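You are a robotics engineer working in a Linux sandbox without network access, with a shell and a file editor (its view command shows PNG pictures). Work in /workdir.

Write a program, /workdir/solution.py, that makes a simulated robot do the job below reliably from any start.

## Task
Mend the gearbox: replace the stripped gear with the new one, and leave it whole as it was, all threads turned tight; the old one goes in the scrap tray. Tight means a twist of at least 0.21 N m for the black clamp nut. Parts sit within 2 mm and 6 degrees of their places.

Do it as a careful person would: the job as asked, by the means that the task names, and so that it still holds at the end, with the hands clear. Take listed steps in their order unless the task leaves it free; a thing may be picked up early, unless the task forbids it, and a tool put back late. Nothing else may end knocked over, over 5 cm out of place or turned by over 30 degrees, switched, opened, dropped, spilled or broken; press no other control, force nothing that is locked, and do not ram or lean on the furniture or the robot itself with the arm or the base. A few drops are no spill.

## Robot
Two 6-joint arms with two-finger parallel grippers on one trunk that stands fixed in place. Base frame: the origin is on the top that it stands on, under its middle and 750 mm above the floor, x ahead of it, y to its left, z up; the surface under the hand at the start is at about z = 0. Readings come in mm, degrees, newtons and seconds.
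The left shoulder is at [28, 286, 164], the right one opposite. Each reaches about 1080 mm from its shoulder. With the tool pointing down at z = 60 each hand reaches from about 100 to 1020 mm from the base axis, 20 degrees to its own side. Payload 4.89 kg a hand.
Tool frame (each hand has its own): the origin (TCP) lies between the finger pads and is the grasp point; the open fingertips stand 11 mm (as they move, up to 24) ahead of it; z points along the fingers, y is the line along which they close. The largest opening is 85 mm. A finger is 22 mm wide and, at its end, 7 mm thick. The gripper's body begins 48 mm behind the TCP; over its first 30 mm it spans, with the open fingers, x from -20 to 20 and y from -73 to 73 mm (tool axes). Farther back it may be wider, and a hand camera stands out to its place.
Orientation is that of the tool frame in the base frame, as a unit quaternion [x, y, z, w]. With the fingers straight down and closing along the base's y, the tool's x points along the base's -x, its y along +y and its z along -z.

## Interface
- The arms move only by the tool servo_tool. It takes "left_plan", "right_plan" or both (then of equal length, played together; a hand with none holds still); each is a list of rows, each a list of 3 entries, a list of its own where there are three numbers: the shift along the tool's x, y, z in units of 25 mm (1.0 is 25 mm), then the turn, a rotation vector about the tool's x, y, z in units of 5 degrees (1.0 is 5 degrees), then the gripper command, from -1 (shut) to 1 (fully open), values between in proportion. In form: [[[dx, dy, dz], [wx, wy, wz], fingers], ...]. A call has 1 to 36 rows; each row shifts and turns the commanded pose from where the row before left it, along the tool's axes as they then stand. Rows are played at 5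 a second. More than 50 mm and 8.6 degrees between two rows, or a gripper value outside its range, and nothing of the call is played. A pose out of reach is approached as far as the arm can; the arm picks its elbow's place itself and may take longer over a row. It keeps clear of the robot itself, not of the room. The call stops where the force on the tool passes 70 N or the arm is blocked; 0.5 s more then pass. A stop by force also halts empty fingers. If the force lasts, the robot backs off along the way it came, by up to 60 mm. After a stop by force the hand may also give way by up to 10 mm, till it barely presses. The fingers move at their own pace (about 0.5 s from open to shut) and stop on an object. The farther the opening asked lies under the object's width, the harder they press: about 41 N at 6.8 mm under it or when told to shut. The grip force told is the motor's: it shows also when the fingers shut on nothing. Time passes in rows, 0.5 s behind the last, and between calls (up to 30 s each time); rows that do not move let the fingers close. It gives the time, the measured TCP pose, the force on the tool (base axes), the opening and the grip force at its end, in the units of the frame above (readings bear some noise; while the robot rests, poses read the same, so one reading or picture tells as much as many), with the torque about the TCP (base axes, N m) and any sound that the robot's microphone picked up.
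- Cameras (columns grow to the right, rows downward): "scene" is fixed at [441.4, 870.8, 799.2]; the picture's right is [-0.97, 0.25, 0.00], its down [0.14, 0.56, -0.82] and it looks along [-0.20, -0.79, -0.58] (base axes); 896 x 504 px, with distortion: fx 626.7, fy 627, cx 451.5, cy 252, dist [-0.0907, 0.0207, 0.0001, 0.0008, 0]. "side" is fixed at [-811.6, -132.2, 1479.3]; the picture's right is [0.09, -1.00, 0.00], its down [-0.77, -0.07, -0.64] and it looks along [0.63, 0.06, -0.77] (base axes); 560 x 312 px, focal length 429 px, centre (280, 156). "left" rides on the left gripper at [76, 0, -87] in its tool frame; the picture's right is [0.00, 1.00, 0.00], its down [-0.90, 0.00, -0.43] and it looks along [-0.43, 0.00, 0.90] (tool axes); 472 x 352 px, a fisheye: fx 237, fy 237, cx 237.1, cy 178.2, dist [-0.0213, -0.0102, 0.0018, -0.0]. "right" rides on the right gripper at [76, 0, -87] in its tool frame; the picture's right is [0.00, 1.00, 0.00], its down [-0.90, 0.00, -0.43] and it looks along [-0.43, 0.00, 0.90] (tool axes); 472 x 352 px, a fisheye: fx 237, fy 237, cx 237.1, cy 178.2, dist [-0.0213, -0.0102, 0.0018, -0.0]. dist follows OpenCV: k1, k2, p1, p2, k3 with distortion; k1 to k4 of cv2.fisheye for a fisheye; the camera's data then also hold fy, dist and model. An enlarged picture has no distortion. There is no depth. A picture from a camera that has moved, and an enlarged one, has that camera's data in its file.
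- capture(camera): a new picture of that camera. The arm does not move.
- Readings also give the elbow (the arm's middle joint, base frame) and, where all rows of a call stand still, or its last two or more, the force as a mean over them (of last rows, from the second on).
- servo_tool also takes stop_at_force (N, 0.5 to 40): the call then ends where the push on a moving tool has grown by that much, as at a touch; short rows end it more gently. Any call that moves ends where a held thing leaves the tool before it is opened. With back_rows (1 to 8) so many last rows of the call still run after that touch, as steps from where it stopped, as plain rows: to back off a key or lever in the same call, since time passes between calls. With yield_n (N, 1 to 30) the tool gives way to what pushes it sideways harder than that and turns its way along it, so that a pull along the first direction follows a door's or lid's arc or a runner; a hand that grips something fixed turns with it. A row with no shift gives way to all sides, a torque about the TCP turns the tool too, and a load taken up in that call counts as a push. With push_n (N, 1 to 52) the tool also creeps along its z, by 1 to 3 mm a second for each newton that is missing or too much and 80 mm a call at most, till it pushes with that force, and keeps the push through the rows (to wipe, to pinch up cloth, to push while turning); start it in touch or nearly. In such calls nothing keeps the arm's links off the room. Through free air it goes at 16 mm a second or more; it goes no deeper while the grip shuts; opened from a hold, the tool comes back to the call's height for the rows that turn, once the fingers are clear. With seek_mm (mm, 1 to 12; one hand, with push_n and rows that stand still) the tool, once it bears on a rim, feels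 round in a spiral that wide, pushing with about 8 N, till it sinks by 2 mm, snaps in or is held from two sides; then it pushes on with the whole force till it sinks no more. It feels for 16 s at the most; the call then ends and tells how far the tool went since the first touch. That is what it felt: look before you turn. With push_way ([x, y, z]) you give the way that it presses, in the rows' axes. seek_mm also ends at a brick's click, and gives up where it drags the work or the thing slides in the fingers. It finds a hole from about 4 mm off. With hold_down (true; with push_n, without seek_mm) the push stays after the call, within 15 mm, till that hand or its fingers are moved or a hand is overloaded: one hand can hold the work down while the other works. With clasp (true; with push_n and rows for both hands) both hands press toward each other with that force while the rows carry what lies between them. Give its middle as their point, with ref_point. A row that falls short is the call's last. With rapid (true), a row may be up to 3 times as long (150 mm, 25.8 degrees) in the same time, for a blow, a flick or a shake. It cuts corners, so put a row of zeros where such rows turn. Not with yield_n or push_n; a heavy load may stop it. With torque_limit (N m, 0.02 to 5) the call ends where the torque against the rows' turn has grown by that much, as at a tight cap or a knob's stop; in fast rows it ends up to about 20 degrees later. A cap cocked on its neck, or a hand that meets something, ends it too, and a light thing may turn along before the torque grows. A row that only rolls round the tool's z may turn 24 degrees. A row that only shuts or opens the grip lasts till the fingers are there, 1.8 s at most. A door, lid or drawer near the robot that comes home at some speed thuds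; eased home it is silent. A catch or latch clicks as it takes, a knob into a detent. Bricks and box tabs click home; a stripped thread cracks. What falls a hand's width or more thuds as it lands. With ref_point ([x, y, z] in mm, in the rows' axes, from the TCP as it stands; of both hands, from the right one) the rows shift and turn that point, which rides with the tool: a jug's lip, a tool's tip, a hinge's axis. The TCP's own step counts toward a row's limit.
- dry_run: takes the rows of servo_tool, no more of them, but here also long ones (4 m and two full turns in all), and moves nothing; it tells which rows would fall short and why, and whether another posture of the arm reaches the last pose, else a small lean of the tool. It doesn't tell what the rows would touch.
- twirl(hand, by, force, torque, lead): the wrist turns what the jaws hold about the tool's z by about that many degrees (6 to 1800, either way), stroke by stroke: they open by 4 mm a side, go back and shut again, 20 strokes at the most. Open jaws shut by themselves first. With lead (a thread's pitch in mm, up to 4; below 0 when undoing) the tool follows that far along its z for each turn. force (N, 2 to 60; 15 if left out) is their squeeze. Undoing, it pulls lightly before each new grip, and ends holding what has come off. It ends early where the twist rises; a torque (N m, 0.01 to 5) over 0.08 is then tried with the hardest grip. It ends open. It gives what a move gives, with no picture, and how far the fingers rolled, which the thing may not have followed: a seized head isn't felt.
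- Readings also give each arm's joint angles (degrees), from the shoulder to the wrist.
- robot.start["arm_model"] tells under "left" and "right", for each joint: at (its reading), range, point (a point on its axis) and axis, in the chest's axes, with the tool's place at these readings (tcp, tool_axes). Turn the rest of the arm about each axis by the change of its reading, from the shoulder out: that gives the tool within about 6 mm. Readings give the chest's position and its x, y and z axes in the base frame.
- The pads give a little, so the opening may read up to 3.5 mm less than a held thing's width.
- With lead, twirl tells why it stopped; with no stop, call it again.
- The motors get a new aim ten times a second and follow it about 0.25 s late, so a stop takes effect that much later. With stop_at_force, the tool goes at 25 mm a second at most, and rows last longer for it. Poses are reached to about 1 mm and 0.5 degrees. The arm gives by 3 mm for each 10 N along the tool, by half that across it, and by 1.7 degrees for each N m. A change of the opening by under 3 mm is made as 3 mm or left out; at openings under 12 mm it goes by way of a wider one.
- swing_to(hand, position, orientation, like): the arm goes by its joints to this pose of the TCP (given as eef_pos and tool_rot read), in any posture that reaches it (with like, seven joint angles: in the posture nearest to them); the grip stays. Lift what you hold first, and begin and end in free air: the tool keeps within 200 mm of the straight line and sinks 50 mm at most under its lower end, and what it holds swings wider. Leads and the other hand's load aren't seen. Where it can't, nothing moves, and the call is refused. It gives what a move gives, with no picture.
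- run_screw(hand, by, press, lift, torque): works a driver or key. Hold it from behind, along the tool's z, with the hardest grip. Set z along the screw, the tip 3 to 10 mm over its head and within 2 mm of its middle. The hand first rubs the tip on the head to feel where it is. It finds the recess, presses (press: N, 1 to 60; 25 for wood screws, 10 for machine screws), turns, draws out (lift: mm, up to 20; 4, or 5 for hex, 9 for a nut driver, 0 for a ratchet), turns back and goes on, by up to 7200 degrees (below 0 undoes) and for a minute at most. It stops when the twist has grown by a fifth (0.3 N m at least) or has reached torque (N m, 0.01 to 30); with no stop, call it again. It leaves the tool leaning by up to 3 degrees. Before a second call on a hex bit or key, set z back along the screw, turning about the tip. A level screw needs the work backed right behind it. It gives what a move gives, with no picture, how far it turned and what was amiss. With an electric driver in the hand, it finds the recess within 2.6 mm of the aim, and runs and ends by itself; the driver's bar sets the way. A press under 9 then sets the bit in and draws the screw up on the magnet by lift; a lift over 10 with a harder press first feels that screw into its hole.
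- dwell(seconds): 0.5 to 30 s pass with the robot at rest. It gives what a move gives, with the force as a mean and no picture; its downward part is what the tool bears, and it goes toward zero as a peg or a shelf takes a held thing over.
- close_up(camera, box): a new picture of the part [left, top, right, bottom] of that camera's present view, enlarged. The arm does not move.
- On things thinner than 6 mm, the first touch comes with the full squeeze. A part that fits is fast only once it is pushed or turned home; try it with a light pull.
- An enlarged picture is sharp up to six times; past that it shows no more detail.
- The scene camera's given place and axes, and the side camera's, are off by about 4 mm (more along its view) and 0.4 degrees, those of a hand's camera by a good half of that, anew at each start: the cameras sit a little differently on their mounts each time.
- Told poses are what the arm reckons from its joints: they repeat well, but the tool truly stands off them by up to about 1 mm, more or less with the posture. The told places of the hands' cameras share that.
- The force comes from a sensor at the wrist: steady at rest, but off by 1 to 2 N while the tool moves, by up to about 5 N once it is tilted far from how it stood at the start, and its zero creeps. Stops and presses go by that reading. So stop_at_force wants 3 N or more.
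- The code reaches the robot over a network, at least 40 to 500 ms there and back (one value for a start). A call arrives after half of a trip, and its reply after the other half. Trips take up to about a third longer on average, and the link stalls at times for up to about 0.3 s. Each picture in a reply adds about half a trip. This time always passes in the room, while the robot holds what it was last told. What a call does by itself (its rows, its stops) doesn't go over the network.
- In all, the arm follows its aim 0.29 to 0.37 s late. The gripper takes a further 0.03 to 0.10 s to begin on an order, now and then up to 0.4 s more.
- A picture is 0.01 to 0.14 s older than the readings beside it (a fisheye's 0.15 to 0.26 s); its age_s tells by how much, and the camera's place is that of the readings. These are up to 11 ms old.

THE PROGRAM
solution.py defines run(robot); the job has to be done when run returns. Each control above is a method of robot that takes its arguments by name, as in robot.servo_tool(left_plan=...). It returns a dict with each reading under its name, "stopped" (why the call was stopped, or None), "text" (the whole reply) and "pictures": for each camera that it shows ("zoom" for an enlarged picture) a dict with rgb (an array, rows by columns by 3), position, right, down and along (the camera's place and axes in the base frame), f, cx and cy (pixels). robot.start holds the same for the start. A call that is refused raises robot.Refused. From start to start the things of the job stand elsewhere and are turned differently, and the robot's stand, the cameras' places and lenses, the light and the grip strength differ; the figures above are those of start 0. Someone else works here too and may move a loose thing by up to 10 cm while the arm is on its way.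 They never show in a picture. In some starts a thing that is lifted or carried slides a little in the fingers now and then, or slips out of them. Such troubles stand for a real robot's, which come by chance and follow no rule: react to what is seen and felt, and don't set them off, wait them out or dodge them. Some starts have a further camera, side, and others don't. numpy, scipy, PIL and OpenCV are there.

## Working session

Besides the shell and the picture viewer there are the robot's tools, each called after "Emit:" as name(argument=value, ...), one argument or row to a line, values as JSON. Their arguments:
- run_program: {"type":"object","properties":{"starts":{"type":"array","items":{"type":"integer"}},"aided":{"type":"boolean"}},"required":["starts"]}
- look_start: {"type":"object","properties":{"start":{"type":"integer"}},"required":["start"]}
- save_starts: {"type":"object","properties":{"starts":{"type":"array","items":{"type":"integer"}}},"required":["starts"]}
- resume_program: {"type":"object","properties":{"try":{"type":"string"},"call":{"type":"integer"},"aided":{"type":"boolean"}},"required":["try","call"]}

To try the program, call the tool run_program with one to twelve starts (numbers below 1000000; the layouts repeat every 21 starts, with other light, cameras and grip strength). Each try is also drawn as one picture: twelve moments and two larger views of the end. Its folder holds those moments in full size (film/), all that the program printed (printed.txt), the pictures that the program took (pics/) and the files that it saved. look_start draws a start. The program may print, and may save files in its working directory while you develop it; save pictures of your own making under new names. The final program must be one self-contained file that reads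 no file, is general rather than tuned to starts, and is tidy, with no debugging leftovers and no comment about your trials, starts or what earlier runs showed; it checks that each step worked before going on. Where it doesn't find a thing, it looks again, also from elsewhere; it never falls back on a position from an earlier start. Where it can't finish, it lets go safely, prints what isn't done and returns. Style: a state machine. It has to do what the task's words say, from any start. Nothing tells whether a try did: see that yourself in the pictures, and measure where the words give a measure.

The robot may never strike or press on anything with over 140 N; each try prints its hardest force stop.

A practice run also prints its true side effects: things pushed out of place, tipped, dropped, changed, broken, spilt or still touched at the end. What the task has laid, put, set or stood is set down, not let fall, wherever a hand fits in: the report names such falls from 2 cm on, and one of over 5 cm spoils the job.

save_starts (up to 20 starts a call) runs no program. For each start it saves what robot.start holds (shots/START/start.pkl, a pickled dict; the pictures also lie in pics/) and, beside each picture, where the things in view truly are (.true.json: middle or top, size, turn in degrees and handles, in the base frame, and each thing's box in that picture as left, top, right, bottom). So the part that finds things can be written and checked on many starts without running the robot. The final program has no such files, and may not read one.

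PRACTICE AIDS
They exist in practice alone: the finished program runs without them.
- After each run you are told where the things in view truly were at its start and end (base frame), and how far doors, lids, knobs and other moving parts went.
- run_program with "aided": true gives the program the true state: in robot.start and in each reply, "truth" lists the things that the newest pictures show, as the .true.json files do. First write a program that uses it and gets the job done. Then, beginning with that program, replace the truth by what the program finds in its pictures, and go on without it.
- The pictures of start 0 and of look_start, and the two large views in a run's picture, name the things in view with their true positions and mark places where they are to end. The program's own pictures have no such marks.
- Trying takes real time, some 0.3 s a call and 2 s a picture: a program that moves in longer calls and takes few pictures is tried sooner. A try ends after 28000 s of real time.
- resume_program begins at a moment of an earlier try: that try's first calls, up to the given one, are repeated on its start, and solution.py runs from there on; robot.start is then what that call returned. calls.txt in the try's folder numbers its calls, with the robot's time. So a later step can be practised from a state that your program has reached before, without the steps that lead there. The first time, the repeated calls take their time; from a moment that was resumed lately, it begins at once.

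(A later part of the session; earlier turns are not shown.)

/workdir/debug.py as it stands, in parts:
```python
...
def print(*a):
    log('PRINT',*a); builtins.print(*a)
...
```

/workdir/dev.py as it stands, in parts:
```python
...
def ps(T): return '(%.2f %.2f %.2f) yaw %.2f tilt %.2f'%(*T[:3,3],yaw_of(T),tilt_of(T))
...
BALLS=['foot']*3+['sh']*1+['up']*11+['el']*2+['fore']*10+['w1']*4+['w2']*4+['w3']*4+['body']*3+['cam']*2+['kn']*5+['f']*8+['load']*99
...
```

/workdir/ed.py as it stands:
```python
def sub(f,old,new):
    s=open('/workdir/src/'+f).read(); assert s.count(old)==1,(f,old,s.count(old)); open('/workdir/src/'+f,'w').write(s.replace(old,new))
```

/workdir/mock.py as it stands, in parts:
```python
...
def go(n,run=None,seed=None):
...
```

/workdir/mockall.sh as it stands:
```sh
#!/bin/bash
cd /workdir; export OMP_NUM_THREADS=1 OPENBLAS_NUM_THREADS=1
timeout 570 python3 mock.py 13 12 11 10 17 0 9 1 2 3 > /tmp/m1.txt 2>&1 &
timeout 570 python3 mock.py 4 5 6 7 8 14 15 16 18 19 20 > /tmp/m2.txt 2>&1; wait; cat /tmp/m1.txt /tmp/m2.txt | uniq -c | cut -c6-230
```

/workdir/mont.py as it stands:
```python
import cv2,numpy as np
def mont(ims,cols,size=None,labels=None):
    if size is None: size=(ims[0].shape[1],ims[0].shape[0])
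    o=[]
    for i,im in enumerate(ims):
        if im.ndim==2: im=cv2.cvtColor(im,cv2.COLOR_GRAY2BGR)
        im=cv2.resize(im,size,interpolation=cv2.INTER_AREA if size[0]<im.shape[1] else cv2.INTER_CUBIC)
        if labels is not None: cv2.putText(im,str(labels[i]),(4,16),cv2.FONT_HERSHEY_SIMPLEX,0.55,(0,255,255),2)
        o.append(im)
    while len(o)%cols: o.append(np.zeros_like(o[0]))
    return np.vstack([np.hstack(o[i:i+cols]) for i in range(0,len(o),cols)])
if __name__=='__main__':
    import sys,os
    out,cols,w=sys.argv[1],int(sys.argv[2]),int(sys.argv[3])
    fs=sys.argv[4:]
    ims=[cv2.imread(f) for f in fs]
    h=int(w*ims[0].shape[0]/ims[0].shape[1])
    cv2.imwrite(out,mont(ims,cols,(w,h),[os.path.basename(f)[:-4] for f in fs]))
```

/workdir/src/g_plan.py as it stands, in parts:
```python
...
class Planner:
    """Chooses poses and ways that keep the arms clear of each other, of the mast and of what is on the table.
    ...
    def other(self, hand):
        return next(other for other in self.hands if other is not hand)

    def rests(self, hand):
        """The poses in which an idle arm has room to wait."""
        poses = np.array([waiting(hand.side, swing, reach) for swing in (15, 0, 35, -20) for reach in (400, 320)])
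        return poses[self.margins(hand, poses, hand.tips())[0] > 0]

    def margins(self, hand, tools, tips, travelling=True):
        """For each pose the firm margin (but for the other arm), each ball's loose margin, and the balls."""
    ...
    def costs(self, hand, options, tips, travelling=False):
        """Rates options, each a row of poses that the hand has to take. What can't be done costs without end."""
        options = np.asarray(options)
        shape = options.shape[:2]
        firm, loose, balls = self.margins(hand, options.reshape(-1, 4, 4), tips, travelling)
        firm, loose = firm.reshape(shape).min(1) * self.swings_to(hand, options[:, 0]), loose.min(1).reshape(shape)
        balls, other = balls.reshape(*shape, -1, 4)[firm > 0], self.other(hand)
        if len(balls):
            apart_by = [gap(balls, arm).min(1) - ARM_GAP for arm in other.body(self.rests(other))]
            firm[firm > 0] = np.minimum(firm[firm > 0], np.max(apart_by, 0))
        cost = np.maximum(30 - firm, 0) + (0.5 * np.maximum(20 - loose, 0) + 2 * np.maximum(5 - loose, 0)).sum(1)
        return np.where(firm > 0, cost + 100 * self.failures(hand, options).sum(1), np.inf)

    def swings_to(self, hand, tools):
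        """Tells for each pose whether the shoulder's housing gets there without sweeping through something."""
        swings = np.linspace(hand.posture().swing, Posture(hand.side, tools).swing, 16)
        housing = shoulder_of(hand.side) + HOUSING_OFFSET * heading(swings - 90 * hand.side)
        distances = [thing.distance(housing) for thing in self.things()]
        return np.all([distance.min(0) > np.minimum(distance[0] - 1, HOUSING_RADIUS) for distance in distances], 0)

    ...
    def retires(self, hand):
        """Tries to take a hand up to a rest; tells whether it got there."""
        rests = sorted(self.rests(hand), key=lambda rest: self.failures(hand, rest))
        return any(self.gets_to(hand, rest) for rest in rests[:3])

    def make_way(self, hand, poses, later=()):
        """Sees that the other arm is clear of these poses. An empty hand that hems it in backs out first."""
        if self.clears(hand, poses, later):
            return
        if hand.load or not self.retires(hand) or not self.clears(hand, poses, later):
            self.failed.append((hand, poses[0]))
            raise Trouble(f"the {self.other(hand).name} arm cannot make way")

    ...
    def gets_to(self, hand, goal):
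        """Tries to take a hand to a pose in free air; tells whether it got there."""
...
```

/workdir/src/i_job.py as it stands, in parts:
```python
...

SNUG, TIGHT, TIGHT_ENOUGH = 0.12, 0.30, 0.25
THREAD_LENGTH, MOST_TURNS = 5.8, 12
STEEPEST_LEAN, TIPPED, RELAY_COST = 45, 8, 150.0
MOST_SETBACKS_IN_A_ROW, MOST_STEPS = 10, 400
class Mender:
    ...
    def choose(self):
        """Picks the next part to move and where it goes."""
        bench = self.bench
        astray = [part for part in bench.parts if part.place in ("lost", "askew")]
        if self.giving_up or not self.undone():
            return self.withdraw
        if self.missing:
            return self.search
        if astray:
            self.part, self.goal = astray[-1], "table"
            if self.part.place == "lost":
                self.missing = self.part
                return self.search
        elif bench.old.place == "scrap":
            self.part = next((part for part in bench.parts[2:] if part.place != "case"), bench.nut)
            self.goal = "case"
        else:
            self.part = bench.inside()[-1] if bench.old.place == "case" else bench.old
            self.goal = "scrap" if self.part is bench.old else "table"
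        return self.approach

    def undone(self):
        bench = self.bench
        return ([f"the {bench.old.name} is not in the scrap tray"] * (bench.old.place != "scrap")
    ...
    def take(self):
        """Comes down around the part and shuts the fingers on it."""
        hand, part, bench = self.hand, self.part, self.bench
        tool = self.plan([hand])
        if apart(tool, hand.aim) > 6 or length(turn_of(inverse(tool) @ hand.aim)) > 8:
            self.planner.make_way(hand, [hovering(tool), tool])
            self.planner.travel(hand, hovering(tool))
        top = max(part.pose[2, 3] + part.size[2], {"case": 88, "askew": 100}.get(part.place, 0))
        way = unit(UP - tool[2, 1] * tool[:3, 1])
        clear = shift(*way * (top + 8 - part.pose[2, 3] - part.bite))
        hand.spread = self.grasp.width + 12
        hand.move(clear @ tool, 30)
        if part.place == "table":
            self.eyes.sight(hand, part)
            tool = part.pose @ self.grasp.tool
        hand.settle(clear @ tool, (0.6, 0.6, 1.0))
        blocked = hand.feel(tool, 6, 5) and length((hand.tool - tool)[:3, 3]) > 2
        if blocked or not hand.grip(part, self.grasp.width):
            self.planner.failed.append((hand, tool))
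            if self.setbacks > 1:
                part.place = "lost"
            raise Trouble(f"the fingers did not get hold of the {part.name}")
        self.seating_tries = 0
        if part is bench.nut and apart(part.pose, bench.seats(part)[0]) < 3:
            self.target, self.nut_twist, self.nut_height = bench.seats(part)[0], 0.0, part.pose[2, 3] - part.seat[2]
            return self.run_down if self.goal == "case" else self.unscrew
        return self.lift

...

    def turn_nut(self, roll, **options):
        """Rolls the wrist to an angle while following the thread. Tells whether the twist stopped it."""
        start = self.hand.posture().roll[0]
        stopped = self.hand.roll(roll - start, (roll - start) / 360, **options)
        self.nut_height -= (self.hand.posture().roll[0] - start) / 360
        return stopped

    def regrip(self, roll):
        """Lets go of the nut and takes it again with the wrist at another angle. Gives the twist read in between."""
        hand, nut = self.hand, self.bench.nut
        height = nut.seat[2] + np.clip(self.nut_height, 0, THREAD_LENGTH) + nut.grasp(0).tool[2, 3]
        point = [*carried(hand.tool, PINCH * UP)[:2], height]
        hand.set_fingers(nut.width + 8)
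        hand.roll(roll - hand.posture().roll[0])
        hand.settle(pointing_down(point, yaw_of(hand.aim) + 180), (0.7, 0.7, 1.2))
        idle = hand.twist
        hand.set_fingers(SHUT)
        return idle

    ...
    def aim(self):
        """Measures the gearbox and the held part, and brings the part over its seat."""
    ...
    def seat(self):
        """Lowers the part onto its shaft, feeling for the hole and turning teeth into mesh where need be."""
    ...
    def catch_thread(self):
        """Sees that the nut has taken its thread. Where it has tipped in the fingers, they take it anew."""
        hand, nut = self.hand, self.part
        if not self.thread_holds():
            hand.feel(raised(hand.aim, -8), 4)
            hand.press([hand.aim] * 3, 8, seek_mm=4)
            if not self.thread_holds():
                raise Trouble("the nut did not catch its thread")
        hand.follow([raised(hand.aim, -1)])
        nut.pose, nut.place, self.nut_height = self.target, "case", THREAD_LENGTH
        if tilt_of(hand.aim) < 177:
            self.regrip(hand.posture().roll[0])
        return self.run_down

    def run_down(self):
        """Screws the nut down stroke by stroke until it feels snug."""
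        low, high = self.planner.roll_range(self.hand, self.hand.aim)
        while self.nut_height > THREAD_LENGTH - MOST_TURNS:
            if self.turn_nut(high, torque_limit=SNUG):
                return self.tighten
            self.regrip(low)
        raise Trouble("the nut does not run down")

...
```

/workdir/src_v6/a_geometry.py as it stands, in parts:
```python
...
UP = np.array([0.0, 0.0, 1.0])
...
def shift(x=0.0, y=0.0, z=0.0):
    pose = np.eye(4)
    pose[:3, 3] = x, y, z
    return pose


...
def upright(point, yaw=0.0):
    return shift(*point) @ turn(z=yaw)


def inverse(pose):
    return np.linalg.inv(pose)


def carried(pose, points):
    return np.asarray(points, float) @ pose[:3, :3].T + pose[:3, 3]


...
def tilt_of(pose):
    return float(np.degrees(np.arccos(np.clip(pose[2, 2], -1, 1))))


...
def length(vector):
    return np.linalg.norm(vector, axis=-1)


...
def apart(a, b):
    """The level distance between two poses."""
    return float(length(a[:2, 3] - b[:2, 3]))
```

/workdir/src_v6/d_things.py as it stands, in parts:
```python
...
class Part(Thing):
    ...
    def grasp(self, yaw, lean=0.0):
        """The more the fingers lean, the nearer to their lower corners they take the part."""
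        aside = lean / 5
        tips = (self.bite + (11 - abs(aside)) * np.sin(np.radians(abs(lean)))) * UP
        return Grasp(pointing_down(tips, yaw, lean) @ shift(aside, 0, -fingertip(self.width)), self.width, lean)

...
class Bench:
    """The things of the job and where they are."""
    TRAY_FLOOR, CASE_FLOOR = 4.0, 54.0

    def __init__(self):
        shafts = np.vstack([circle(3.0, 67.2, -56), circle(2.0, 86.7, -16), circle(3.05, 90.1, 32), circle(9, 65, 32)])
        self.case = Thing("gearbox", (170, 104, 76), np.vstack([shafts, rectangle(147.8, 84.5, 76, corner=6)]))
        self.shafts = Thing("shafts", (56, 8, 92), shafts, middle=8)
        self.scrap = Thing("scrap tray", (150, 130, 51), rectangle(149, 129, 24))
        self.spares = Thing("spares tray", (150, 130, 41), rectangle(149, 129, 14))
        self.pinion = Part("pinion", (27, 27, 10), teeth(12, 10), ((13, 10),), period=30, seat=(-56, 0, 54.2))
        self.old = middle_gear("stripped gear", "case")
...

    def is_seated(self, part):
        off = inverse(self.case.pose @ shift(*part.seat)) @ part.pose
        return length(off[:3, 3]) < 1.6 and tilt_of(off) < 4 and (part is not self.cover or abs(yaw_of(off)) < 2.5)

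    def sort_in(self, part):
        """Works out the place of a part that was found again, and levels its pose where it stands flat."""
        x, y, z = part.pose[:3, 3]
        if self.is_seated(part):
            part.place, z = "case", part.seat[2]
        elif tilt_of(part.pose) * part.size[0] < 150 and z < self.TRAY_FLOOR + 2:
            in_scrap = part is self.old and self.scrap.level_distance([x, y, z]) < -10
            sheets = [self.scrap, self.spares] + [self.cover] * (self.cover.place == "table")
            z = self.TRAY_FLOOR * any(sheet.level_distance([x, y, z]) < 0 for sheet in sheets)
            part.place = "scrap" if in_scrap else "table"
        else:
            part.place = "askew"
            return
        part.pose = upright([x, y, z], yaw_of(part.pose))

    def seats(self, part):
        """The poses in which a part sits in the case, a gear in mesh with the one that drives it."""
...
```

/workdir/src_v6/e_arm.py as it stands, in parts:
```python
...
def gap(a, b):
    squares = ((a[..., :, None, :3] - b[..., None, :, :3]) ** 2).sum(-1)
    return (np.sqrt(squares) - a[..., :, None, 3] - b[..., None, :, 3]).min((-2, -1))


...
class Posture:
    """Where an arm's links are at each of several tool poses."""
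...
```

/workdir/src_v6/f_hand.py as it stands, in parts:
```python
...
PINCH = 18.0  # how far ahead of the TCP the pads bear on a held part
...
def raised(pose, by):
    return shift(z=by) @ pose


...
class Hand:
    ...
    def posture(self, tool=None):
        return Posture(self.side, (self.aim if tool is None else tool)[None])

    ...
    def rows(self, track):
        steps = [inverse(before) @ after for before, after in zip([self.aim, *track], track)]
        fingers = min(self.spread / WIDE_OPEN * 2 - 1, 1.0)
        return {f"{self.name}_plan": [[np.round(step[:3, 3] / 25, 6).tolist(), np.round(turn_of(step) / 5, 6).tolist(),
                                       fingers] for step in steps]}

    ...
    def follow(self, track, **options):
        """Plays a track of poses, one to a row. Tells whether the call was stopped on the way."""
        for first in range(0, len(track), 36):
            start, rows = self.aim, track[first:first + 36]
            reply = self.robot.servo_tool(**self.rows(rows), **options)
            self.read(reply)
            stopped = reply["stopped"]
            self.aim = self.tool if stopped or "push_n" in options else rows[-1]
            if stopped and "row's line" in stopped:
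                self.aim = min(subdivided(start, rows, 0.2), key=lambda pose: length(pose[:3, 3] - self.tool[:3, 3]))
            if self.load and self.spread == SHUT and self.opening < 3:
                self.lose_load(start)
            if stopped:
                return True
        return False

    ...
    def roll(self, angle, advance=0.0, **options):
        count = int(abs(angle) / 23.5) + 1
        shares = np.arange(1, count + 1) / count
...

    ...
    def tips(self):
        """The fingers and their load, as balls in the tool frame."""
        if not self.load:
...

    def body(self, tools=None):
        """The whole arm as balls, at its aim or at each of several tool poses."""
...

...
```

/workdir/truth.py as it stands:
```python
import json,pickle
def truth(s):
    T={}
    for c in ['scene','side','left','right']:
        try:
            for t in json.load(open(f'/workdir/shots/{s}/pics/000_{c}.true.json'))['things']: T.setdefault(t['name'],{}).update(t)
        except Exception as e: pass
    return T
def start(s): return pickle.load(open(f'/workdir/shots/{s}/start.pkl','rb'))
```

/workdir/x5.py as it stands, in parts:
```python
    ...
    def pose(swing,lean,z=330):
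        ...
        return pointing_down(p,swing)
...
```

```bash
cd /workdir && cat > t50.py <<'EOF'
from mock import *
import dev
oc=Planner.clears
def clears(s,hand,poses,later=()):
    o=s.other(hand); rests=np.array([o.aim]+list(s.rests(o)))
    g=lambda T:[int(gap(hand.body(np.array(T)),a).min()) for a in o.body(rests)]
    print('clears',hand.name,ps(poses[0]),'| other at',ps(o.aim))
    if min(g(poses))<70 or (len(later) and min(g(later))<70):
        print('   swing',Posture(o.side,rests).swing.round(),'\n   here',g([hand.aim]),'there',g(poses),'later',g(later) if len(later) else '')
    r=oc(s,hand,poses,later); print('   ->',r,ps(o.aim),hand.robot.mins); return r
Planner.clears=clears
go(12,'034_start474')
EOF
timeout 500 python3 t50.py | cut -c1-220 | tail -75
```

```text
   here [254, 402, 370, 382, 364, 430, 395, 360, 378] there [-24, -71, -29, -33, 6, -118, -79, 14, 47] later 
   -> True (314.87 184.63 650.00) yaw 160.00 tilt 180.00 {'leaf': 118, 'other': 255, 'own': 146, 'mast': 88, 'slack': 48}
clears right (270.00 -60.00 152.00) yaw -32.23 tilt 180.00 | other at (314.87 184.63 650.00) yaw 160.00 tilt 180.00
   -> True (314.87 184.63 650.00) yaw 160.00 tilt 180.00 {'leaf': 118, 'other': 23, 'own': 146, 'mast': 27, 'slack': 15}
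clears right (211.86 479.42 152.00) yaw -53.00 tilt 165.00 | other at (314.87 184.63 650.00) yaw 160.00 tilt 180.00
   swing [-20.  15.  15.   0.  -0.  35.  35. -20. -20.] 
   here [258, 250, 259, 253, 277, 258, 253, 258, 258] there [29, -41, -4, -4, 29, -83, -53, 29, 29] later 
   -> True (314.87 184.63 650.00) yaw 160.00 tilt 180.00 {'leaf': 118, 'other': 23, 'own': 128, 'mast': 27, 'slack': 15}
clears right (271.76 97.66 152.00) yaw -53.00 tilt 165.00 | other at (314.87 184.63 650.00) yaw 160.00 tilt 180.00
   -> True (314.87 184.63 650.00) yaw 160.00 tilt 180.00 {'leaf': 118, 'other': 23, 'own': 128, 'mast': 27, 'slack': 15}
clears right (212.05 479.17 152.00) yaw -53.00 tilt 165.00 | other at (314.87 184.63 650.00) yaw 160.00 tilt 180.00
   swing [-20.  15.  15.   0.  -0.  35.  35. -20. -20.] 
   here [210, 151, 158, 169, 182, 145, 145, 208, 210] there [29, -41, -4, -4, 29, -82, -53, 29, 29] later 
   -> True (314.87 184.63 650.00) yaw 160.00 tilt 180.00 {'leaf': 118, 'other': 23, 'own': 128, 'mast': 27, 'slack': 15}
clears right (271.95 217.41 152.00) yaw -53.00 tilt 165.00 | other at (314.87 184.63 650.00) yaw 160.00 tilt 180.00
   swing [-20.  15.  15.   0.  -0.  35.  35. -20. -20.] 
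   here [38, -41, -1, -4, 34, -82, -50, 38, 38] there [143, 63, 63, 96, 96, 33, 33, 143, 143] later 
   -> True (314.87 184.63 650.00) yaw 160.00 tilt 180.00 {'leaf': 118, 'other': 23, 'own': 128, 'mast': 27, 'slack': 15}
clears right (215.95 434.12 152.00) yaw -8.00 tilt 180.00 | other at (314.87 184.63 650.00) yaw 160.00 tilt 180.00
   swing [-20.  15.  15.   0.  -0.  35.  35. -20. -20.] 
   here [154, 76, 79, 101, 107, 53, 58, 145, 154] there [42, -71, -31, -33, 4, -118, -79, 14, 42] later 
   -> True (314.87 184.63 650.00) yaw 160.00 tilt 180.00 {'leaf': 118, 'other': 23, 'own': 128, 'mast': 27, 'slack': 15}
clears right (290.00 -140.00 152.00) yaw -98.00 tilt 180.00 | other at (314.87 184.63 650.00) yaw 160.00 tilt 180.00
   -> True (314.87 184.63 650.00) yaw 160.00 tilt 180.00 {'leaf': 118, 'other': 23, 'own': 128, 'mast': 26, 'slack': 15}
clears left (291.45 -129.70 152.00) yaw -98.00 tilt 135.00 | other at (290.00 -140.00 152.00) yaw -98.00 tilt 180.00
   swing [ 29. -15. -15.   0.   0. -35. -35.  20.  20.] 
   here [314, 368, 380, 363, 340, 394, 370, 217, 233] there [-35, 132, 132, 155, 155, 122, 122, 196, 197] later [384, 477, 466, 461, 477, 514, 471, 404, 409]
   -> True (481.05 -394.09 650.00) yaw 165.00 tilt 180.00 {'leaf': 118, 'other': 23, 'own': 85, 'mast': 26, 'slack': 15}
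clears left (116.95 727.22 152.00) yaw -173.00 tilt 135.00 | other at (481.05 -394.09 650.00) yaw 165.00 tilt 180.00
   -> True (481.05 -394.09 650.00) yaw 165.00 tilt 180.00 {'leaf': 117, 'other': 23, 'own': 85, 'mast': 26, 'slack': 15}
clears right (95.04 159.48 152.00) yaw 129.00 tilt 165.00 | other at (116.95 727.22 152.00) yaw -173.00 tilt 135.00
   swing [ 75.  15.  15.   0.  -0.  35.  35. -20. -20.] 
   here [477, 411, 405, 402, 407, 433, 413, 373, 368] there [105, -6, -12, -18, -18, 28, 24, -8, 3] later [-90, -33, 4, 1, 41, -59, -39, 41, 41]
   -> True (464.52 539.66 650.00) yaw -145.00 tilt 180.00 {'leaf': 84, 'other': 23, 'own': 85, 'mast': 26, 'slack': 15}
clears right (265.78 395.18 152.00) yaw 142.00 tilt 165.00 | other at (464.52 539.66 650.00) yaw -145.00 tilt 180.00
   swing [ 35.  15.  15.   0.  -0.  35.  35. -20. -20.] 
   here [28, 1, -12, -18, -18, 28, 24, -8, 8] there [-59, -33, 4, 1, 41, -59, -39, 41, 41] later 
   -> False (464.52 539.66 650.00) yaw -145.00 tilt 180.00 {'leaf': 84, 'other': 23, 'own': 85, 'mast': 26, 'slack': 15}
aim: the left arm cannot make way
clears right (265.78 395.18 152.00) yaw 142.00 tilt 165.00 | other at (464.52 539.66 650.00) yaw -145.00 tilt 180.00
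   swing [ 35.  15.  15.   0.  -0.  35.  35. -20. -20.] 
   here [28, 1, -12, -18, -18, 28, 24, -8, 8] there [-59, -33, 4, 1, 41, -59, -39, 41, 41] later 
   -> False (464.52 539.66 650.00) yaw -145.00 tilt 180.00 {'leaf': 84, 'other': 23, 'own': 85, 'mast': 26, 'slack': 15}
aim: the left arm cannot make way
clears right (265.78 395.18 152.00) yaw 142.00 tilt 165.00 | other at (464.52 539.66 650.00) yaw -145.00 tilt 180.00
   swing [ 35.  15.  15.   0.  -0.  35.  35. -20. -20.] 
   here [28, 1, -12, -18, -18, 28, 24, -8, 8] there [-59, -33, 4, 1, 41, -59, -39, 41, 41] later 
   -> True (390.05 157.27 650.00) yaw 160.00 tilt 180.00 {'leaf': 84, 'other': -19, 'own': 85, 'mast': 26, 'slack': -37}
clears right (271.95 217.41 152.00) yaw 127.00 tilt 165.00 | other at (390.05 157.27 650.00) yaw 160.00 tilt 180.00
   swing [-20.  15.  15.   0.  -0.  35.  35. -20. -20.] 
   here [51, -33, 7, 1, 44, -59, -36, 51, 51] there [116, 33, 48, 67, 82, 3, 12, 116, 130] later [29, -41, -4, -4, 29, -82, -53, 29, 29]
   -> True (390.05 157.27 650.00) yaw 160.00 tilt 180.00 {'leaf': 84, 'other': -19, 'own': 85, 'mast': 26, 'slack': -37}
clears right (248.16 431.25 152.00) yaw 127.00 tilt 165.00 | other at (390.05 157.27 650.00) yaw 160.00 tilt 180.00
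   swing [-20.  15.  15.   0.  -0.  35.  35. -20. -20.] 
   here [116, 33, 53, 67, 89, 3, 14, 116, 137] there [29, -41, -4, -4, 29, -82, -53, 29, 29] later 
   -> True (390.05 157.27 650.00) yaw 160.00 tilt 180.00 {'leaf': 84, 'other': -19, 'own': 85, 'mast': 26, 'slack': -37}
clears right (271.76 97.66 152.00) yaw 127.00 tilt 165.00 | other at (390.05 157.27 650.00) yaw 160.00 tilt 180.00
   swing [-20.  15.  15.   0.  -0.  35.  35. -20. -20.] 
   here [35, -41, -1, -4, 34, -82, -50, 35, 35] there [157, 97, 107, 117, 131, 95, 93, 157, 174] later [29, -41, -4, -4, 29, -83, -53, 29, 29]
   -> True (390.05 157.27 650.00) yaw 160.00 tilt 180.00 {'leaf': 84, 'other': -19, 'own': 85, 'mast': 26, 'slack': -37}
clears right (247.97 431.51 152.00) yaw 127.00 tilt 165.00 | other at (390.05 157.27 650.00) yaw 160.00 tilt 180.00
   swing [-20.  15.  15.   0.  -0.  35.  35. -20. -20.] 
   here [157, 97, 108, 117, 134, 95, 93, 157, 179] there [29, -41, -4, -4, 29, -83, -53, 29, 29] later 
   -> True (390.05 157.27 650.00) yaw 160.00 tilt 180.00 {'leaf': 84, 'other': -19, 'own': 85, 'mast': 26, 'slack': -37}
clears right (270.00 -60.00 152.00) yaw -152.23 tilt 180.00 | other at (390.05 157.27 650.00) yaw 160.00 tilt 180.00
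   swing [-20.  15.  15.   0.  -0.  35.  35. -20. -20.] 
   here [35, -41, -1, -4, 34, -83, -51, 35, 35] there [258, 233, 235, 243, 250, 238, 236, 258, 258] later [14, -71, -29, -33, 6, -118, -79, 14, 47]
   -> True (390.05 157.27 650.00) yaw 160.00 tilt 180.00 {'leaf': 84, 'other': -19, 'own': 85, 'mast': 26, 'slack': -37}
clears right (215.95 434.12 152.00) yaw -23.00 tilt 180.00 | other at (390.05 157.27 650.00) yaw 160.00 tilt 180.00
   swing [-20.  15.  15.   0.  -0.  35.  35. -20. -20.] 
   here [258, 233, 235, 243, 250, 238, 236, 258, 258] there [14, -71, -29, -33, 6, -118, -79, 14, 47] later 
   -> True (314.87 184.63 650.00) yaw 160.00 tilt 180.00 {'leaf': 84, 'other': -19, 'own': 85, 'mast': 26, 'slack': -37}
clears right (481.05 -394.09 650.00) yaw 165.00 tilt 180.00 | other at (314.87 184.63 650.00) yaw 160.00 tilt 180.00
   -> True (314.87 184.63 650.00) yaw 160.00 tilt 180.00 {'leaf': 84, 'other': -19, 'own': 85, 'mast': 26, 'slack': -37}
12 OK t550 n298 cpu47 -350.0 84 -19 85 26 -37 cla:r>(270,-60) cov:r15>(270,100) out:r15>(270,220) str:r>(290,-140) str:l45>s new:r15>c out:r15>c cov:r15>c cla:r>c H121 034_start474 None W0 {}
```

```bash
cd /workdir && python3 - <<'EOF'
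from ed import sub
sub('g_plan.py','''    def make_way(self, hand, poses, later=()):
        """Sees that the other arm is clear of these poses. An empty hand that hems it in backs out first."""
        if self.clears(hand, poses, later):
            return
        if hand.load or not self.retires(hand) or not self.clears(hand, poses, later):
''','''    def backs_out(self, hand):
        """Tries to take a hand away from the other arm: up to a rest, or with a load toward its own side."""
        if not hand.load:
            return self.retires(hand)
        goals = np.array([shift(x, -y * hand.side) @ hand.aim for y in (200, 120) for x in (100, 0, 200, -100)])
        costs = self.costs(hand, goals[:, None], hand.tips(), travelling=True)
        return costs.min() < 50 and self.gets_to(hand, goals[costs.argmin()])

    def make_way(self, hand, poses, later=()):
        """Sees that the other arm is clear of these poses. A hand that hems it in backs out first."""
        if not (self.clears(hand, poses, later) or self.backs_out(hand) and self.clears(hand, poses, later)):
''')
EOF
./build.sh; timeout 500 python3 -c "
from mock import *
go(12,'034_start474')"
```

```text
2182 solution.py
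aim: the left arm cannot make way
aim: the left arm cannot make way
12 OK t550 n298 cpu44 -350.0 84 -19 85 26 -37 cla:r>(270,-60) cov:r15>(270,100) out:r15>(270,220) str:r>(290,-140) str:l45>s new:r15>c out:r15>c cov:r15>c cla:r>c H121 034_start474 None W0 {}
```

```bash
cd /workdir && cat > t51.py <<'EOF'
from mock import *
ob=Planner.backs_out
def bo(s,hand):
    goals = np.array([shift(x, -y * hand.side) @ hand.aim for y in (200, 120) for x in (100, 0, 200, -100)])
    f,l,b=s.margins(hand,goals,hand.tips())
    print(ps(hand.aim),'firm',f,'loose',l.min(1),'roll',Posture(hand.side,goals).roll,'cost',s.costs(hand, goals[:, None], hand.tips(), travelling=True))
    r=ob(s,hand); print(r); sys.exit()
Planner.backs_out=bo
go(12,'034_start474')
EOF
timeout 500 python3 t51.py | cut -c1-520 | tail
```

```text
(95.04 159.48 152.00) yaw 129.00 tilt 165.00 firm [ 82.95  71.79 101.33  67.68 122.8  119.61 131.94  59.67] loose [ -27.36  -61.3   -19.94 -104.41  -24.53  -35.85  -19.99  -60.38] roll [118.12 125.61 111.19 133.43 115.28 123.58 107.77 132.36] cost [100.6     inf  69.86    inf  81.31    inf  69.99    inf]
False
```

View /workdir/v/lay12.png

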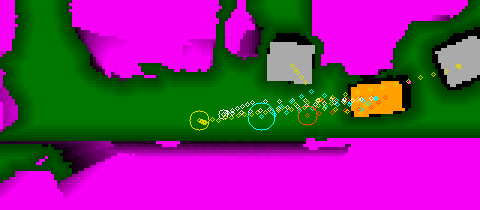

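```bash
cd /workdir && python3 - <<'EOF'
from ed import sub
sub('g_plan.py','''        goals = np.array([shift(x, -y * hand.side) @ hand.aim for y in (200, 120) for x in (100, 0, 200, -100)])
''','''        moves = itertools.product((200, 300, 120), (100, 0, 200, -100), (0, 45, -45))
        goals = np.array([upright(hand.aim[:3, 3] + [x, -y * hand.side, 0], yaw) @ shift(*-hand.aim[:3, 3]) @ hand.aim
                          for y, x, yaw in moves])
''')
EOF
./build.sh; timeout 500 python3 -c "
from mock import *
go(12,'034_start474')"
```

```text
2184 solution.py
aim: the left arm cannot make way
aim: the left arm cannot make way
12 OK t550 n298 cpu47 -350.0 84 -19 85 26 -37 cla:r>(270,-60) cov:r15>(270,100) out:r15>(270,220) str:r>(290,-140) str:l45>s new:r15>c out:r15>c cov:r15>c cla:r>c H121 034_start474 None W0 {}
```

```bash
cd /workdir && cat > t51.py <<'EOF'
from mock import *
ob=Planner.backs_out
def bo(s,hand):
    moves = list(itertools.product((200, 300, 120), (150,100, 0, 200), (0, 45, -45,90,-90)))
    goals = np.array([upright(hand.aim[:3, 3] + [x, -y * hand.side, 0], yaw) @ shift(*-hand.aim[:3, 3]) @ hand.aim for y, x, yaw in moves])
    f,l,b=s.margins(hand,goals,hand.tips()); c=s.costs(hand, goals[:, None], hand.tips(), travelling=True)
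    for i in np.argsort(c)[:15]: print(moves[i],f[i].round(),l[i].min().round(),BALLS[15+l[i].argmin()],b[i,min(15+l[i].argmin(),b.shape[1]-1)].round(),c[i].round())
    r=ob(s,hand); print(r); sys.exit()
Planner.backs_out=bo
go(12,'034_start474')
EOF
timeout 500 python3 t51.py | cut -c1-520 | tail -20
```

```text
(120, 200, -45) 72.0 -19.0 load [298. 311. 125.  10.] 68.0
(200, 200, 0) 101.0 -20.0 load [275. 384. 125.  10.] 70.0
(120, 200, 0) 132.0 -20.0 kn [344. 298. 212.  21.] 70.0
(120, 150, 0) 126.0 -20.0 load [225. 304. 125.  10.] 71.0
(120, 150, 45) 113.0 -20.0 load [214. 283. 125.  10.] 71.0
(120, 200, 90) 83.0 -21.0 w3 [324. 303. 289.  44.] 72.0
(200, 200, -45) 56.0 -23.0 load [298. 391. 125.  10.] 77.0
(120, 150, 90) 92.0 -23.0 load [221. 260. 125.  10.] 78.0
(120, 200, 45) 120.0 -23.0 w3 [332. 276. 289.  44.] 79.0
(120, 150, -45) 53.0 -24.0 load [248. 311. 125.  10.] 79.0
(200, 150, 45) 71.0 -24.0 load [214. 363. 125.  10.] 79.0
(200, 150, 0) 92.0 -24.0 load [225. 384. 125.  10.] 79.0
(120, 200, -90) 66.0 -24.0 load [320. 299. 125.  10.] 80.0
(120, 100, 0) 123.0 -25.0 load [175. 304. 125.  10.] 81.0
(300, 200, -45) 41.0 -26.0 load [298. 491. 125.  10.] 86.0
False
```

```bash
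cd /workdir && python3 - <<'EOF'
from ed import sub
sub('g_plan.py','''        moves = itertools.product((200, 300, 120), (100, 0, 200, -100), (0, 45, -45))
        goals = np.array([upright(hand.aim[:3, 3] + [x, -y * hand.side, 0], yaw) @ shift(*-hand.aim[:3, 3]) @ hand.aim
                          for y, x, yaw in moves])
''','''        goals = np.array([shift(x, y * hand.side) @ hand.aim for y in (200, 300, 120) for x in (80, 0, 160, -80)])
''')
EOF
./build.sh; sed -i 's/-y \* hand.side/y * hand.side/' t51.py;  timeout 500 python3 t51.py | cut -c1-520 | tail -20 & timeout 500 python3 -c "
from mock import *
go(12,'034_start474')"; wait
```

```text
2182 solution.py
(200, 200, 0) 150.0 15.0 el [  -2. -376.  588.   70.] 2.0
(300, 150, -45) 60.0 15.0 el [-137. -492.  534.   70.] 2.0
(300, 150, 90) 145.0 15.0 el [  -8. -458.  582.   70.] 2.0
(200, 200, -45) 121.0 15.0 el [ -28. -395.  585.   70.] 2.0
(300, 100, 0) 77.0 15.0 el [-132. -503.  534.   70.] 2.0
(300, 200, 45) 147.0 15.0 el [  -5. -440.  584.   70.] 2.0
(300, 200, 90) 159.0 15.0 el [ -11. -380.  587.   70.] 2.0
(300, 200, -45) 80.0 15.0 el [ -95. -464.  557.   70.] 2.0
(300, 150, 0) 96.0 15.0 el [-118. -414.  556.   70.] 3.0
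(200, 200, 45) 179.0 15.0 el [  31. -355.  589.   70.] 3.0
(300, 150, 45) 129.0 15.0 el [ -69. -406.  575.   70.] 3.0
(200, 150, 0) 133.0 12.0 load [225. -16. 125.  10.] 4.0
(300, 200, 0) 116.0 10.0 w3 [ 318. -169.  289.   44.] 5.0
(200, 150, 45) 150.0 10.0 load [214. -37. 125.  10.] 5.0
(120, 200, 0) 180.0 9.0 load [275.  64. 125.  10.] 5.0
True
12 OK t551 n300 cpu38 -350.0 84 23 85 26 15 cla:r>(270,-60) cov:r15>(270,100) out:r15>(270,220) str:r>(290,-140) str:l45>s new:r15>c out:r15>c cov:r15>c cla:r>c H121 034_start474 None W0 {}
```

```bash
cd /workdir && grep "sort_in\|sightings" runs/034_start474/log.txt | cut -c1-250; grep -h "sort_in" runs/0{28,30,31,32,34}_*/log.txt | grep " case \|nut" | cut -c1-200 | head -30
```

```text
384/647   sightings clamp nut v68 | 0.64 (215.4 436.0 87.8) y1.4 t4.5 err (-0.6 2.0 1.8) y-0 truetilt 0 | 0.47 (189.1 489.1 80.2) y14.9 t57.7 err (-16.9 51.5 -11.8) y0 truetilt 0
393/687   sightings clamp nut v71 | 0.55 (215.3 434.6 87.4) y-2.9 t1.9 err (-0.6 1.2 1.4) y-0 truetilt 0 | 0.12 (224.1 458.5 95.6) y-19.7 t82.5 err (3.0 13.6 -1.7) y0 truetilt 0
393/687   sort_in clamp nut askew (215.3 434.6 87.4) y-2.9 t1.9 err (-0.6 1.2 1.4) y-0 truetilt 0
413/744   sightings clamp nut v74 | 0.61 (219.3 452.6 87.4) y-2.7 t8.0 err (-1.9 1.2 1.3) y0 truetilt 0 | 0.49 (194.5 495.3 79.0) y1.0 t39.4 err (-20.3 45.1 -10.0) y0 truetilt 0
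422/789   sightings clamp nut v77 | 0.55 (222.5 451.7 87.3) y-0.4 t0.6 err (-0.5 0.6 1.3) y-0 truetilt 0 | 0.16 (204.0 475.9 108.9) y-13.5 t99.4 err (-16.4 37.5 7.7) y-0 truetilt 0
422/789   sort_in clamp nut askew (222.5 451.7 87.3) y-0.4 t0.6 err (-0.5 0.6 1.3) y-0 truetilt 0
485/930   sightings clamp nut v88 | 0.62 (223.2 451.9 86.9) y1.3 t3.3 err (0.5 0.7 0.9) y0 truetilt 0 | 0.48 (189.9 506.2 73.4) y6.5 t53.9 err (-22.2 51.7 -17.9) y0 truetilt 0
494/972   sightings clamp nut v91 | 0.52 (221.6 452.4 87.9) y-1.5 t1.7 err (-0.4 1.0 1.9) y0 truetilt 0 | 0.16 (207.6 474.0 115.2) y-20.4 t101.1 err (-10.5 35.2 13.7) y-0 truetilt 0
494/972   sort_in clamp nut askew (221.6 452.4 87.9) y-1.5 t1.7 err (-0.4 1.0 1.9) y0 truetilt 0
785/1371   sightings clamp nut v101 | 0.26 (-14.4 230.4 80.4) y-99.3 t175.1 err (6.5 -5.7 54.5) y0 truetilt 180 | 0.16 (44.4 221.5 29.2) y-1.4 t138.1 err (67.2 -5.9 6.5) y0 truetilt 180
848/1454   sightings clamp nut v102 | 0.57 (-22.9 236.6 24.4) y-98.9 t179.0 err (-0.7 0.8 -1.6) y-0 truetilt 180 | 0.42 (-10.1 214.4 68.2) y0.1 t166.4 err (9.9 -19.3 42.6) y-0 truetilt 180
848/1454   sort_in clamp nut askew (-22.9 236.6 24.4) y-98.9 t179.0 err (-0.7 0.8 -1.6) y-0 truetilt 180
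362/763   sort_in clamp nut table (268.2 138.1 0.0) y0.8 t0.0 err (-0.8 0.1 0.0) y-0 truetilt 0
178/385   sort_in clamp nut askew (147.8 40.9 81.0) y0.5 t2.4 err (-1.7 -0.1 1.0) y-0 truetilt 0
185/385   sort_in stripped gear case (176.3 -135.4 54.3) y43.3 t0.0 err (0.3 -0.4 0.4) y0 truetilt 0
139/298   sort_in clamp nut askew (195.9 -272.1 79.4) y0.0 t1.5 err (0.2 -2.0 -0.6) y-0 truetilt 0
133/256   sort_in clamp nut askew (246.2 -272.3 85.3) y2.2 t1.1 err (-1.7 -0.0 1.3) y0 truetilt 0
126/292   sort_in clamp nut askew (254.2 -78.6 25.5) y-107.7 t178.8 err (-0.0 -0.7 -0.5) y-0 truetilt 180
375/749   sort_in clamp nut askew (189.7 69.1 85.5) y-69.4 t1.9 err (0.0 -0.2 -0.5) y0 truetilt 0
126/266   sort_in cover case (184.5 26.3 76.0) y-115.9 t0.0 err (0.4 0.1 0.0) y0 truetilt 0
383/852   sort_in clamp nut askew (333.5 -263.3 6.2) y17.3 t61.1 err (-0.1 -0.4 -0.5) y0 truetilt 62
422/978   sort_in clamp nut askew (333.3 -263.4 6.2) y21.0 t60.9 err (-0.3 -0.5 -0.5) y0 truetilt 62
176/312   sort_in cover case (154.2 -106.6 76.0) y-85.5 t0.0 err (-0.3 -0.7 0.0) y-0 truetilt 0
147/316   sort_in cover case (182.5 -69.4 76.0) y-107.5 t0.0 err (0.1 0.1 0.0) y0 truetilt 0
633/1862   sort_in clamp nut askew (45.2 76.1 16.8) y-28.0 t88.6 err (0.9 -0.2 2.2) y0 truetilt 90
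669/2025   sort_in clamp nut askew (-82.5 0.0 94.2) y2.0 t5.6 err (-119.2 -65.2 92.1) y-0 truetilt 90
724/2250   sort_in clamp nut askew (44.8 76.4 16.8) y-28.6 t89.4 err (0.5 0.0 2.0) y0 truetilt 90
235/495   sort_in cover case (148.4 -166.0 76.0) y-19.4 t0.0 err (0.2 -0.4 0.0) y-0 truetilt 0
165/315   sort_in cover case (242.3 -321.2 76.0) y-97.0 t0.0 err (0.2 -0.4 0.0) y0 truetilt 0
134/279   sort_in cover case (187.2 -28.0 76.0) y-107.2 t0.0 err (-0.4 0.5 0.0) y-0 truetilt 0
211/455   sort_in stripped gear case (165.3 31.7 54.3) y-38.6 t0.0 err (-0.7 0.7 0.4) y0 truetilt 0
393/687   sort_in clamp nut askew (215.3 434.6 87.4) y-2.9 t1.9 err (-0.6 1.2 1.4) y-0 truetilt 0
422/789   sort_in clamp nut askew (222.5 451.7 87.3) y-0.4 t0.6 err (-0.5 0.6 1.3) y-0 truetilt 0
494/972   sort_in clamp nut askew (221.6 452.4 87.9) y-1.5 t1.7 err (-0.4 1.0 1.9) y0 truetilt 0
848/1454   sort_in clamp nut askew (-22.9 236.6 24.4) y-98.9 t179.0 err (-0.7 0.8 -1.6) y-0 truetilt 180
```

```bash
cd /workdir && grep -c "out of reach" runs/0{24,27,28,30,31,32,34}_*/log.txt | grep -v ":0"; grep -h -m2 -B2 -A2 "out of reach" $(grep -l "out of reach" runs/0{24,27,28,30,31,32,34}_*/log.txt) | cut -c1-420 | head -50
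```

```text
runs/034_start474/log.txt:132
503/1015     l 1  (224.2 452.7 129.2) q-129 F (0.2 0.0 0.2) T0.00 op 38.7 0.0
504/1016     l 2  (224.4 452.7 129.2) q-167 F (0.6 -0.4 -0.3) T-0.02 op 38.7 0.0
505/1017     l 4  (221.3 450.7 125.8) q-173 F (0.1 0.5 0.0) T0.01 op 38.7 0.1 left hand out of reach, approached as far as the arm can: row 2 (row 2: the arm would meet the robot's body; short by 5.0 mm and 7.0 degrees)
506/1018     l 3  (221.3 450.8 125.8) q-173 F (0.2 0.2 0.2) T0.01 op 38.7 0.1 left hand out of reach, approached as far as the arm can: row 1 (row 1: the arm would meet the robot's body; short by 4.0 mm and 7.0 degrees)
507/1019     l 3  (221.3 450.8 125.8) q-173 F (0.1 0.5 0.1) T0.01 op 38.7 0.1 left hand out of reach, approached as far as the arm can: row 1 (row 1: the arm would meet the robot's body; short by 4.0 mm and 7.0 degrees)
508/1020     l 3  (221.3 450.8 125.8) q-173 F (0.1 0.3 0.0) T0.00 op 38.7 0.0 left hand out of reach, approached as far as the arm can: row 1 (row 1: the arm would meet the robot's body; short by 4.0 mm and 7.0 degrees)
```

```bash
cd /workdir && python3 - <<'EOF'
from ed import sub
sub('f_hand.py','''            stopped = reply["stopped"]
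            self.aim = self.tool if stopped or "push_n" in options else rows[-1]
            if stopped and "row's line" in stopped:
''','''            stopped = reply["stopped"] or "out of reach" in reply["text"]
            self.aim = self.tool if stopped or "push_n" in options else rows[-1]
            if "row's line" in (reply["stopped"] or ""):
''')
sub('d_things.py','''    TRAY_FLOOR, CASE_FLOOR = 4.0, 54.0
''','''    TRAY_FLOOR, CASE_FLOOR, THREAD = 4.0, 54.0, 5.8
''')
sub('d_things.py','''    def is_seated(self, part):
        off = inverse(self.case.pose @ shift(*part.seat)) @ part.pose
''','''    def is_seated(self, part):
        """Tells whether a part sits where it belongs; for the nut, anywhere on its thread will do."""
        off = inverse(self.case.pose @ shift(*part.seat)) @ part.pose
        if part is self.nut:
            return length(off[:2, 3]) < 3 and abs(off[2, 3]) < self.THREAD + 4 and tilt_of(off) < 8
''')
sub('d_things.py','''            part.place, z = "case", part.seat[2]
''','''            part.place, z = "case", np.clip(z, part.seat[2], part.seat[2] + self.THREAD * (part is self.nut))
''')
sub('i_job.py','''THREAD_LENGTH, MOST_TURNS = 5.8, 12
''','')
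sub('i_job.py','''SNUG, TIGHT, TIGHT_ENOUGH = 0.12, 0.30, 0.25
''','''SNUG, TIGHT, TIGHT_ENOUGH, MOST_TURNS = 0.12, 0.30, 0.25, 12
''')
sub('i_job.py','''        if part is bench.nut and apart(part.pose, bench.seats(part)[0]) < 3:
            self.target, self.nut_twist, self.nut_height = bench.seats(part)[0], 0.0, part.pose[2, 3] - part.seat[2]
''','''        if part is bench.nut and part.place == "case":
            self.target, self.nut_twist, self.nut_height = bench.seats(part)[0], 0.0, part.pose[2, 3] - part.seat[2]
''')
sub('i_job.py','''    def turn_nut(self, roll, **options):
''','''    def note_nut(self, height):
        """Notes how far up its stud the nut should be by the turns made."""
        self.part.pose, self.nut_height = raised(self.target, np.clip(height, 0, self.bench.THREAD)), height

    def turn_nut(self, roll, **options):
''')
sub('i_job.py','''        self.nut_height -= (self.hand.posture().roll[0] - start) / 360
''','''        self.note_nut(self.nut_height - (self.hand.posture().roll[0] - start) / 360)
''')
sub('i_job.py','''        height = nut.seat[2] + np.clip(self.nut_height, 0, THREAD_LENGTH) + nut.grasp(0).tool[2, 3]
        point = [*carried(hand.tool, PINCH * UP)[:2], height]
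''','''        point = [*carried(hand.tool, PINCH * UP)[:2], (nut.pose @ nut.grasp(0).tool)[2, 3]]
''')
sub('i_job.py','''        nut.pose, nut.place, self.nut_height = self.target, "case", THREAD_LENGTH
''','''        nut.place = "case"
        self.note_nut(self.bench.THREAD)
''')
sub('i_job.py','''self.nut_height > THREAD_LENGTH - MOST_TURNS''','''self.nut_height > self.bench.THREAD - MOST_TURNS''')
sub('i_job.py','''        bench = self.bench
        astray = [part''','''        bench, last = self.bench, self.part
        astray = [part''')
sub('i_job.py','''            self.goal = "scrap" if self.part is bench.old else "table"
        return self.approach
''','''            self.goal = "scrap" if self.part is bench.old else "table"
        if self.part is not last:
            self.planner.failed.clear()
        return self.approach
''')
EOF
./build.sh; grep -n THREAD_LENGTH src/*.py mock.py debug.py; (LEAF=8 timeout 500 python3 -c "
from mock import *
go(10,'034_start472')" | cut -c1-250 | tail -12) & timeout 500 python3 -c "
from mock import *
go(12,'034_start474')"; wait
```

```text
2190 solution.py
12 OK t549 n299 cpu37 -350.0 84 23 85 26 15 cla:r>(270,-60) cov:r15>(270,100) out:r15>(270,220) str:r>(290,-140) str:l45>s new:r15>c out:r15>c cov:r15>c cla:r>c H121 034_start474 None W0 {}
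LEAF right 7 fore [476. -58. 308.  55.] room -9.0 (586.80 140.51 45.25) yaw -9.00 tilt 165.00 ['take', 'feel', 'follow']
LEAF right 5 fore [476. -58. 305.  55.] room -10.0 (586.80 140.51 40.90) yaw -9.00 tilt 165.00 ['take', 'feel', 'follow']
LEAF right 2 fore [476. -57. 301.  55.] room -12.0 (586.80 140.51 36.55) yaw -9.00 tilt 165.00 ['take', 'feel', 'follow']
LEAF right 2 fore [476. -57. 301.  55.] room -12.0 (586.80 140.51 36.55) yaw -9.00 tilt 165.00 ['take', 'feel', 'follow']
LEAF right 2 fore [476. -57. 301.  55.] room -12.0 (586.80 140.51 36.55) yaw -9.00 tilt 165.00 ['take', 'grip', 'set_fingers', 'follow']
10 OK t505 n223 cpu53 -190.0 2 22 50 78 13 cla:l>(270,-180) cov:l>(590,-60) out:l>(450,20) str:l>(590,140) str:r15>s new:l15>c out:l15>c cov:l>c cla:l>c H338 034_start472 None W0 {}
```

```bash
cd /workdir && python3 - <<'EOF'
from ed import sub
sub('g_plan.py','''        firm, loose = firm.reshape(shape).min(1) * self.swings_to(hand, options[:, 0]), loose.min(1).reshape(shape)
''','''        firm = firm.reshape(shape).min(1) * self.swings_to(hand, options[:, 0])
        loose = np.minimum.reduceat(loose, [0, hand.posture().middle.shape[1]], 1).reshape(len(options), -1)
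''')
EOF
./build.sh;  (LEAF=8 timeout 500 python3 -c "
from mock import *
go(10,'034_start472')" | cut -c1-250 | tail -12) & timeout 500 python3 -c "
from mock import *
go(12,'034_start474')"; wait
```

```text
2191 solution.py
12 OK t559 n299 cpu41 -350.0 75 23 85 17 1 cla:r>(270,-60) cov:r15>(270,100) out:r15>(190,-60) str:r>(290,-140) str:l45>s new:r>c out:r15>c cov:r15>c cla:r>c H121 034_start474 None W0 {}
10 OK t500 n223 cpu56 -190.0 16 25 82 78 15 cla:l>(270,-180) cov:l>(590,20) out:l>(370,-40) str:l>(450,20) str:r30>s new:l15>c out:l>c cov:l>c cla:l>c H302 034_start472 None W0 {}
```

```bash
cd /workdir
./mockall.sh
```

```text
 1 13 OK t482 n219 cpu50 -190.0 24 26 50 68 15 cla:l>(450,-20) cov:l>(530,-20) out:l>(350,-60) str:l>(230,40) str:r15>s new:l>c out:l>c cov:l>c cla:l>c H123
 1 12 OK t574 n308 cpu42 -330.0 71 23 84 26 2 cla:r>(270,-60) cov:r15>(270,100) out:r15>(190,-60) str:r>(290,-140) str:l45>s new:l30>(270,-140) new:r15>c out:r15>c cov:r15>c cla:r>c H121
 1 11 OK t537 n284 cpu51 -190.0 14 22 83 60 22 cla:l>(370,240) cov:l>(230,-40) out:l>(250,-220) str:l15>s new:r>(390,340) new:l15>c out:l>c cov:l>c cla:l>c H123
 1 10 OK t492 n222 cpu48 -190.0 23 26 50 78 15 cla:l>(250,-160) cov:l>(530,20) out:l>(370,-40) str:l>(530,200) str:r15>s new:l>c out:l>c cov:l>c cla:l>c H123
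 1 17 OK t401 n173 cpu29 -110.0 9 240 121 149 15 cla:l>(490,20) cov:l>(530,-60) out:l>(570,80) str:l15>s new:r15>c out:l>c cov:l>c cla:l>c H165
 1 0 OK t486 n236 cpu49 -190.0 45 29 154 33 15 cla:r>(270,80) cov:l>(250,-160) out:l>(290,-20) str:l15>s new:r>c out:l>c cov:l>c cla:r>c H123
 1 9 OK t480 n229 cpu41 -190.0 27 33 77 37 15 cla:r>(270,360) cov:l>(270,-80) out:l>(390,300) str:l>s new:r>c out:l>c cov:l>c cla:r>c H123
 1 1 OK t445 n179 cpu36 -190.0 27 49 69 41 15 cla:r>(390,-240) cov:r>(390,-320) out:l>(190,-140) str:l15>s new:r>c out:l>c cov:r>c cla:r>c H483
 1 2 OK t413 n173 cpu36 -190.0 33 36 78 54 15 cla:r>(390,-300) cov:r>(250,380) out:r>(310,-120) str:l>s new:r>c out:r>c cov:r>c cla:r>c H123
 1 3 OK t458 n226 cpu36 -190.0 20 38 97 48 15 cla:l>(250,-220) cov:l>(270,-20) out:l>(410,280) str:l>s new:r15>c out:l>c cov:l>c cla:l>c H123
 1 4 OK t470 n223 cpu38 -190.0 20 26 108 20 15 cla:r>(270,140) cov:r>(290,-100) out:r>(190,180) str:l>s new:r>c out:r>c cov:l>c cla:r>c H123
 1 5 OK t430 n178 cpu49 -190.0 35 28 146 21 7 cla:r>(350,300) cov:l>(510,280) out:l>(230,-200) str:l>s new:r>c out:l>c cov:l>c cla:r>c H123
 1 6 OK t473 n231 cpu32 -190.0 32 28 101 40 15 cla:r>(290,400) cov:l>(410,260) out:l>(250,-120) str:l>s new:r>c out:l>c cov:l>c cla:r>c H123
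 1 7 OK t437 n186 cpu44 -190.0 46 37 97 75 15 cla:l>(390,240) cov:l>(290,0) out:l>(470,340) str:l15>s new:r>(330,120) new:l>c out:l>c cov:l>c cla:l>c H123
 1 8 OK t443 n185 cpu43 -190.0 47 4 107 65 15 cla:l>(370,180) cov:l>(230,20) out:l>(470,300) str:l15>s new:r>(310,120) new:l>c out:l>c cov:l>c cla:l>c H123
 1 14 OK t442 n212 cpu44 -190.0 29 47 104 68 15 cla:r>(270,160) cov:r>(330,-140) out:r>(330,-20) str:l>s new:r>c out:r>c cov:r>c cla:r>c H123
 1 15 OK t465 n211 cpu53 -190.0 20 45 114 23 0 cla:r>(490,-280) cov:r15>(410,-260) out:l>(230,60) str:l>s new:r15>c out:l>c cov:r15>c cla:r>c H299
 1 16 OK t427 n176 cpu37 -190.0 19 42 92 65 15 cla:r>(290,180) cov:r>(290,-100) out:l>(410,300) str:l15>s new:r>c out:l>c cov:l>c cla:r>c H123
 1 18 OK t456 n217 cpu36 -190.0 45 31 118 67 15 cla:r>(430,-260) cov:r>(310,-60) out:r>(290,60) str:l>s new:r>c out:r>c cov:r>c cla:r>c H123
 1 19 OK t448 n181 cpu35 -190.0 26 28 61 60 15 cla:r>(270,380) cov:l>(290,-120) out:l>(390,400) str:l>s new:r>c out:l>c cov:l>c cla:r>c H123
 1 20 OK t452 n194 cpu42 -190.0 37 41 80 68 15 cla:r>(530,-280) cov:r>(390,-280) out:l>(190,-140) str:l>s new:r>c out:l>c cov:r>c cla:r>c H301
```

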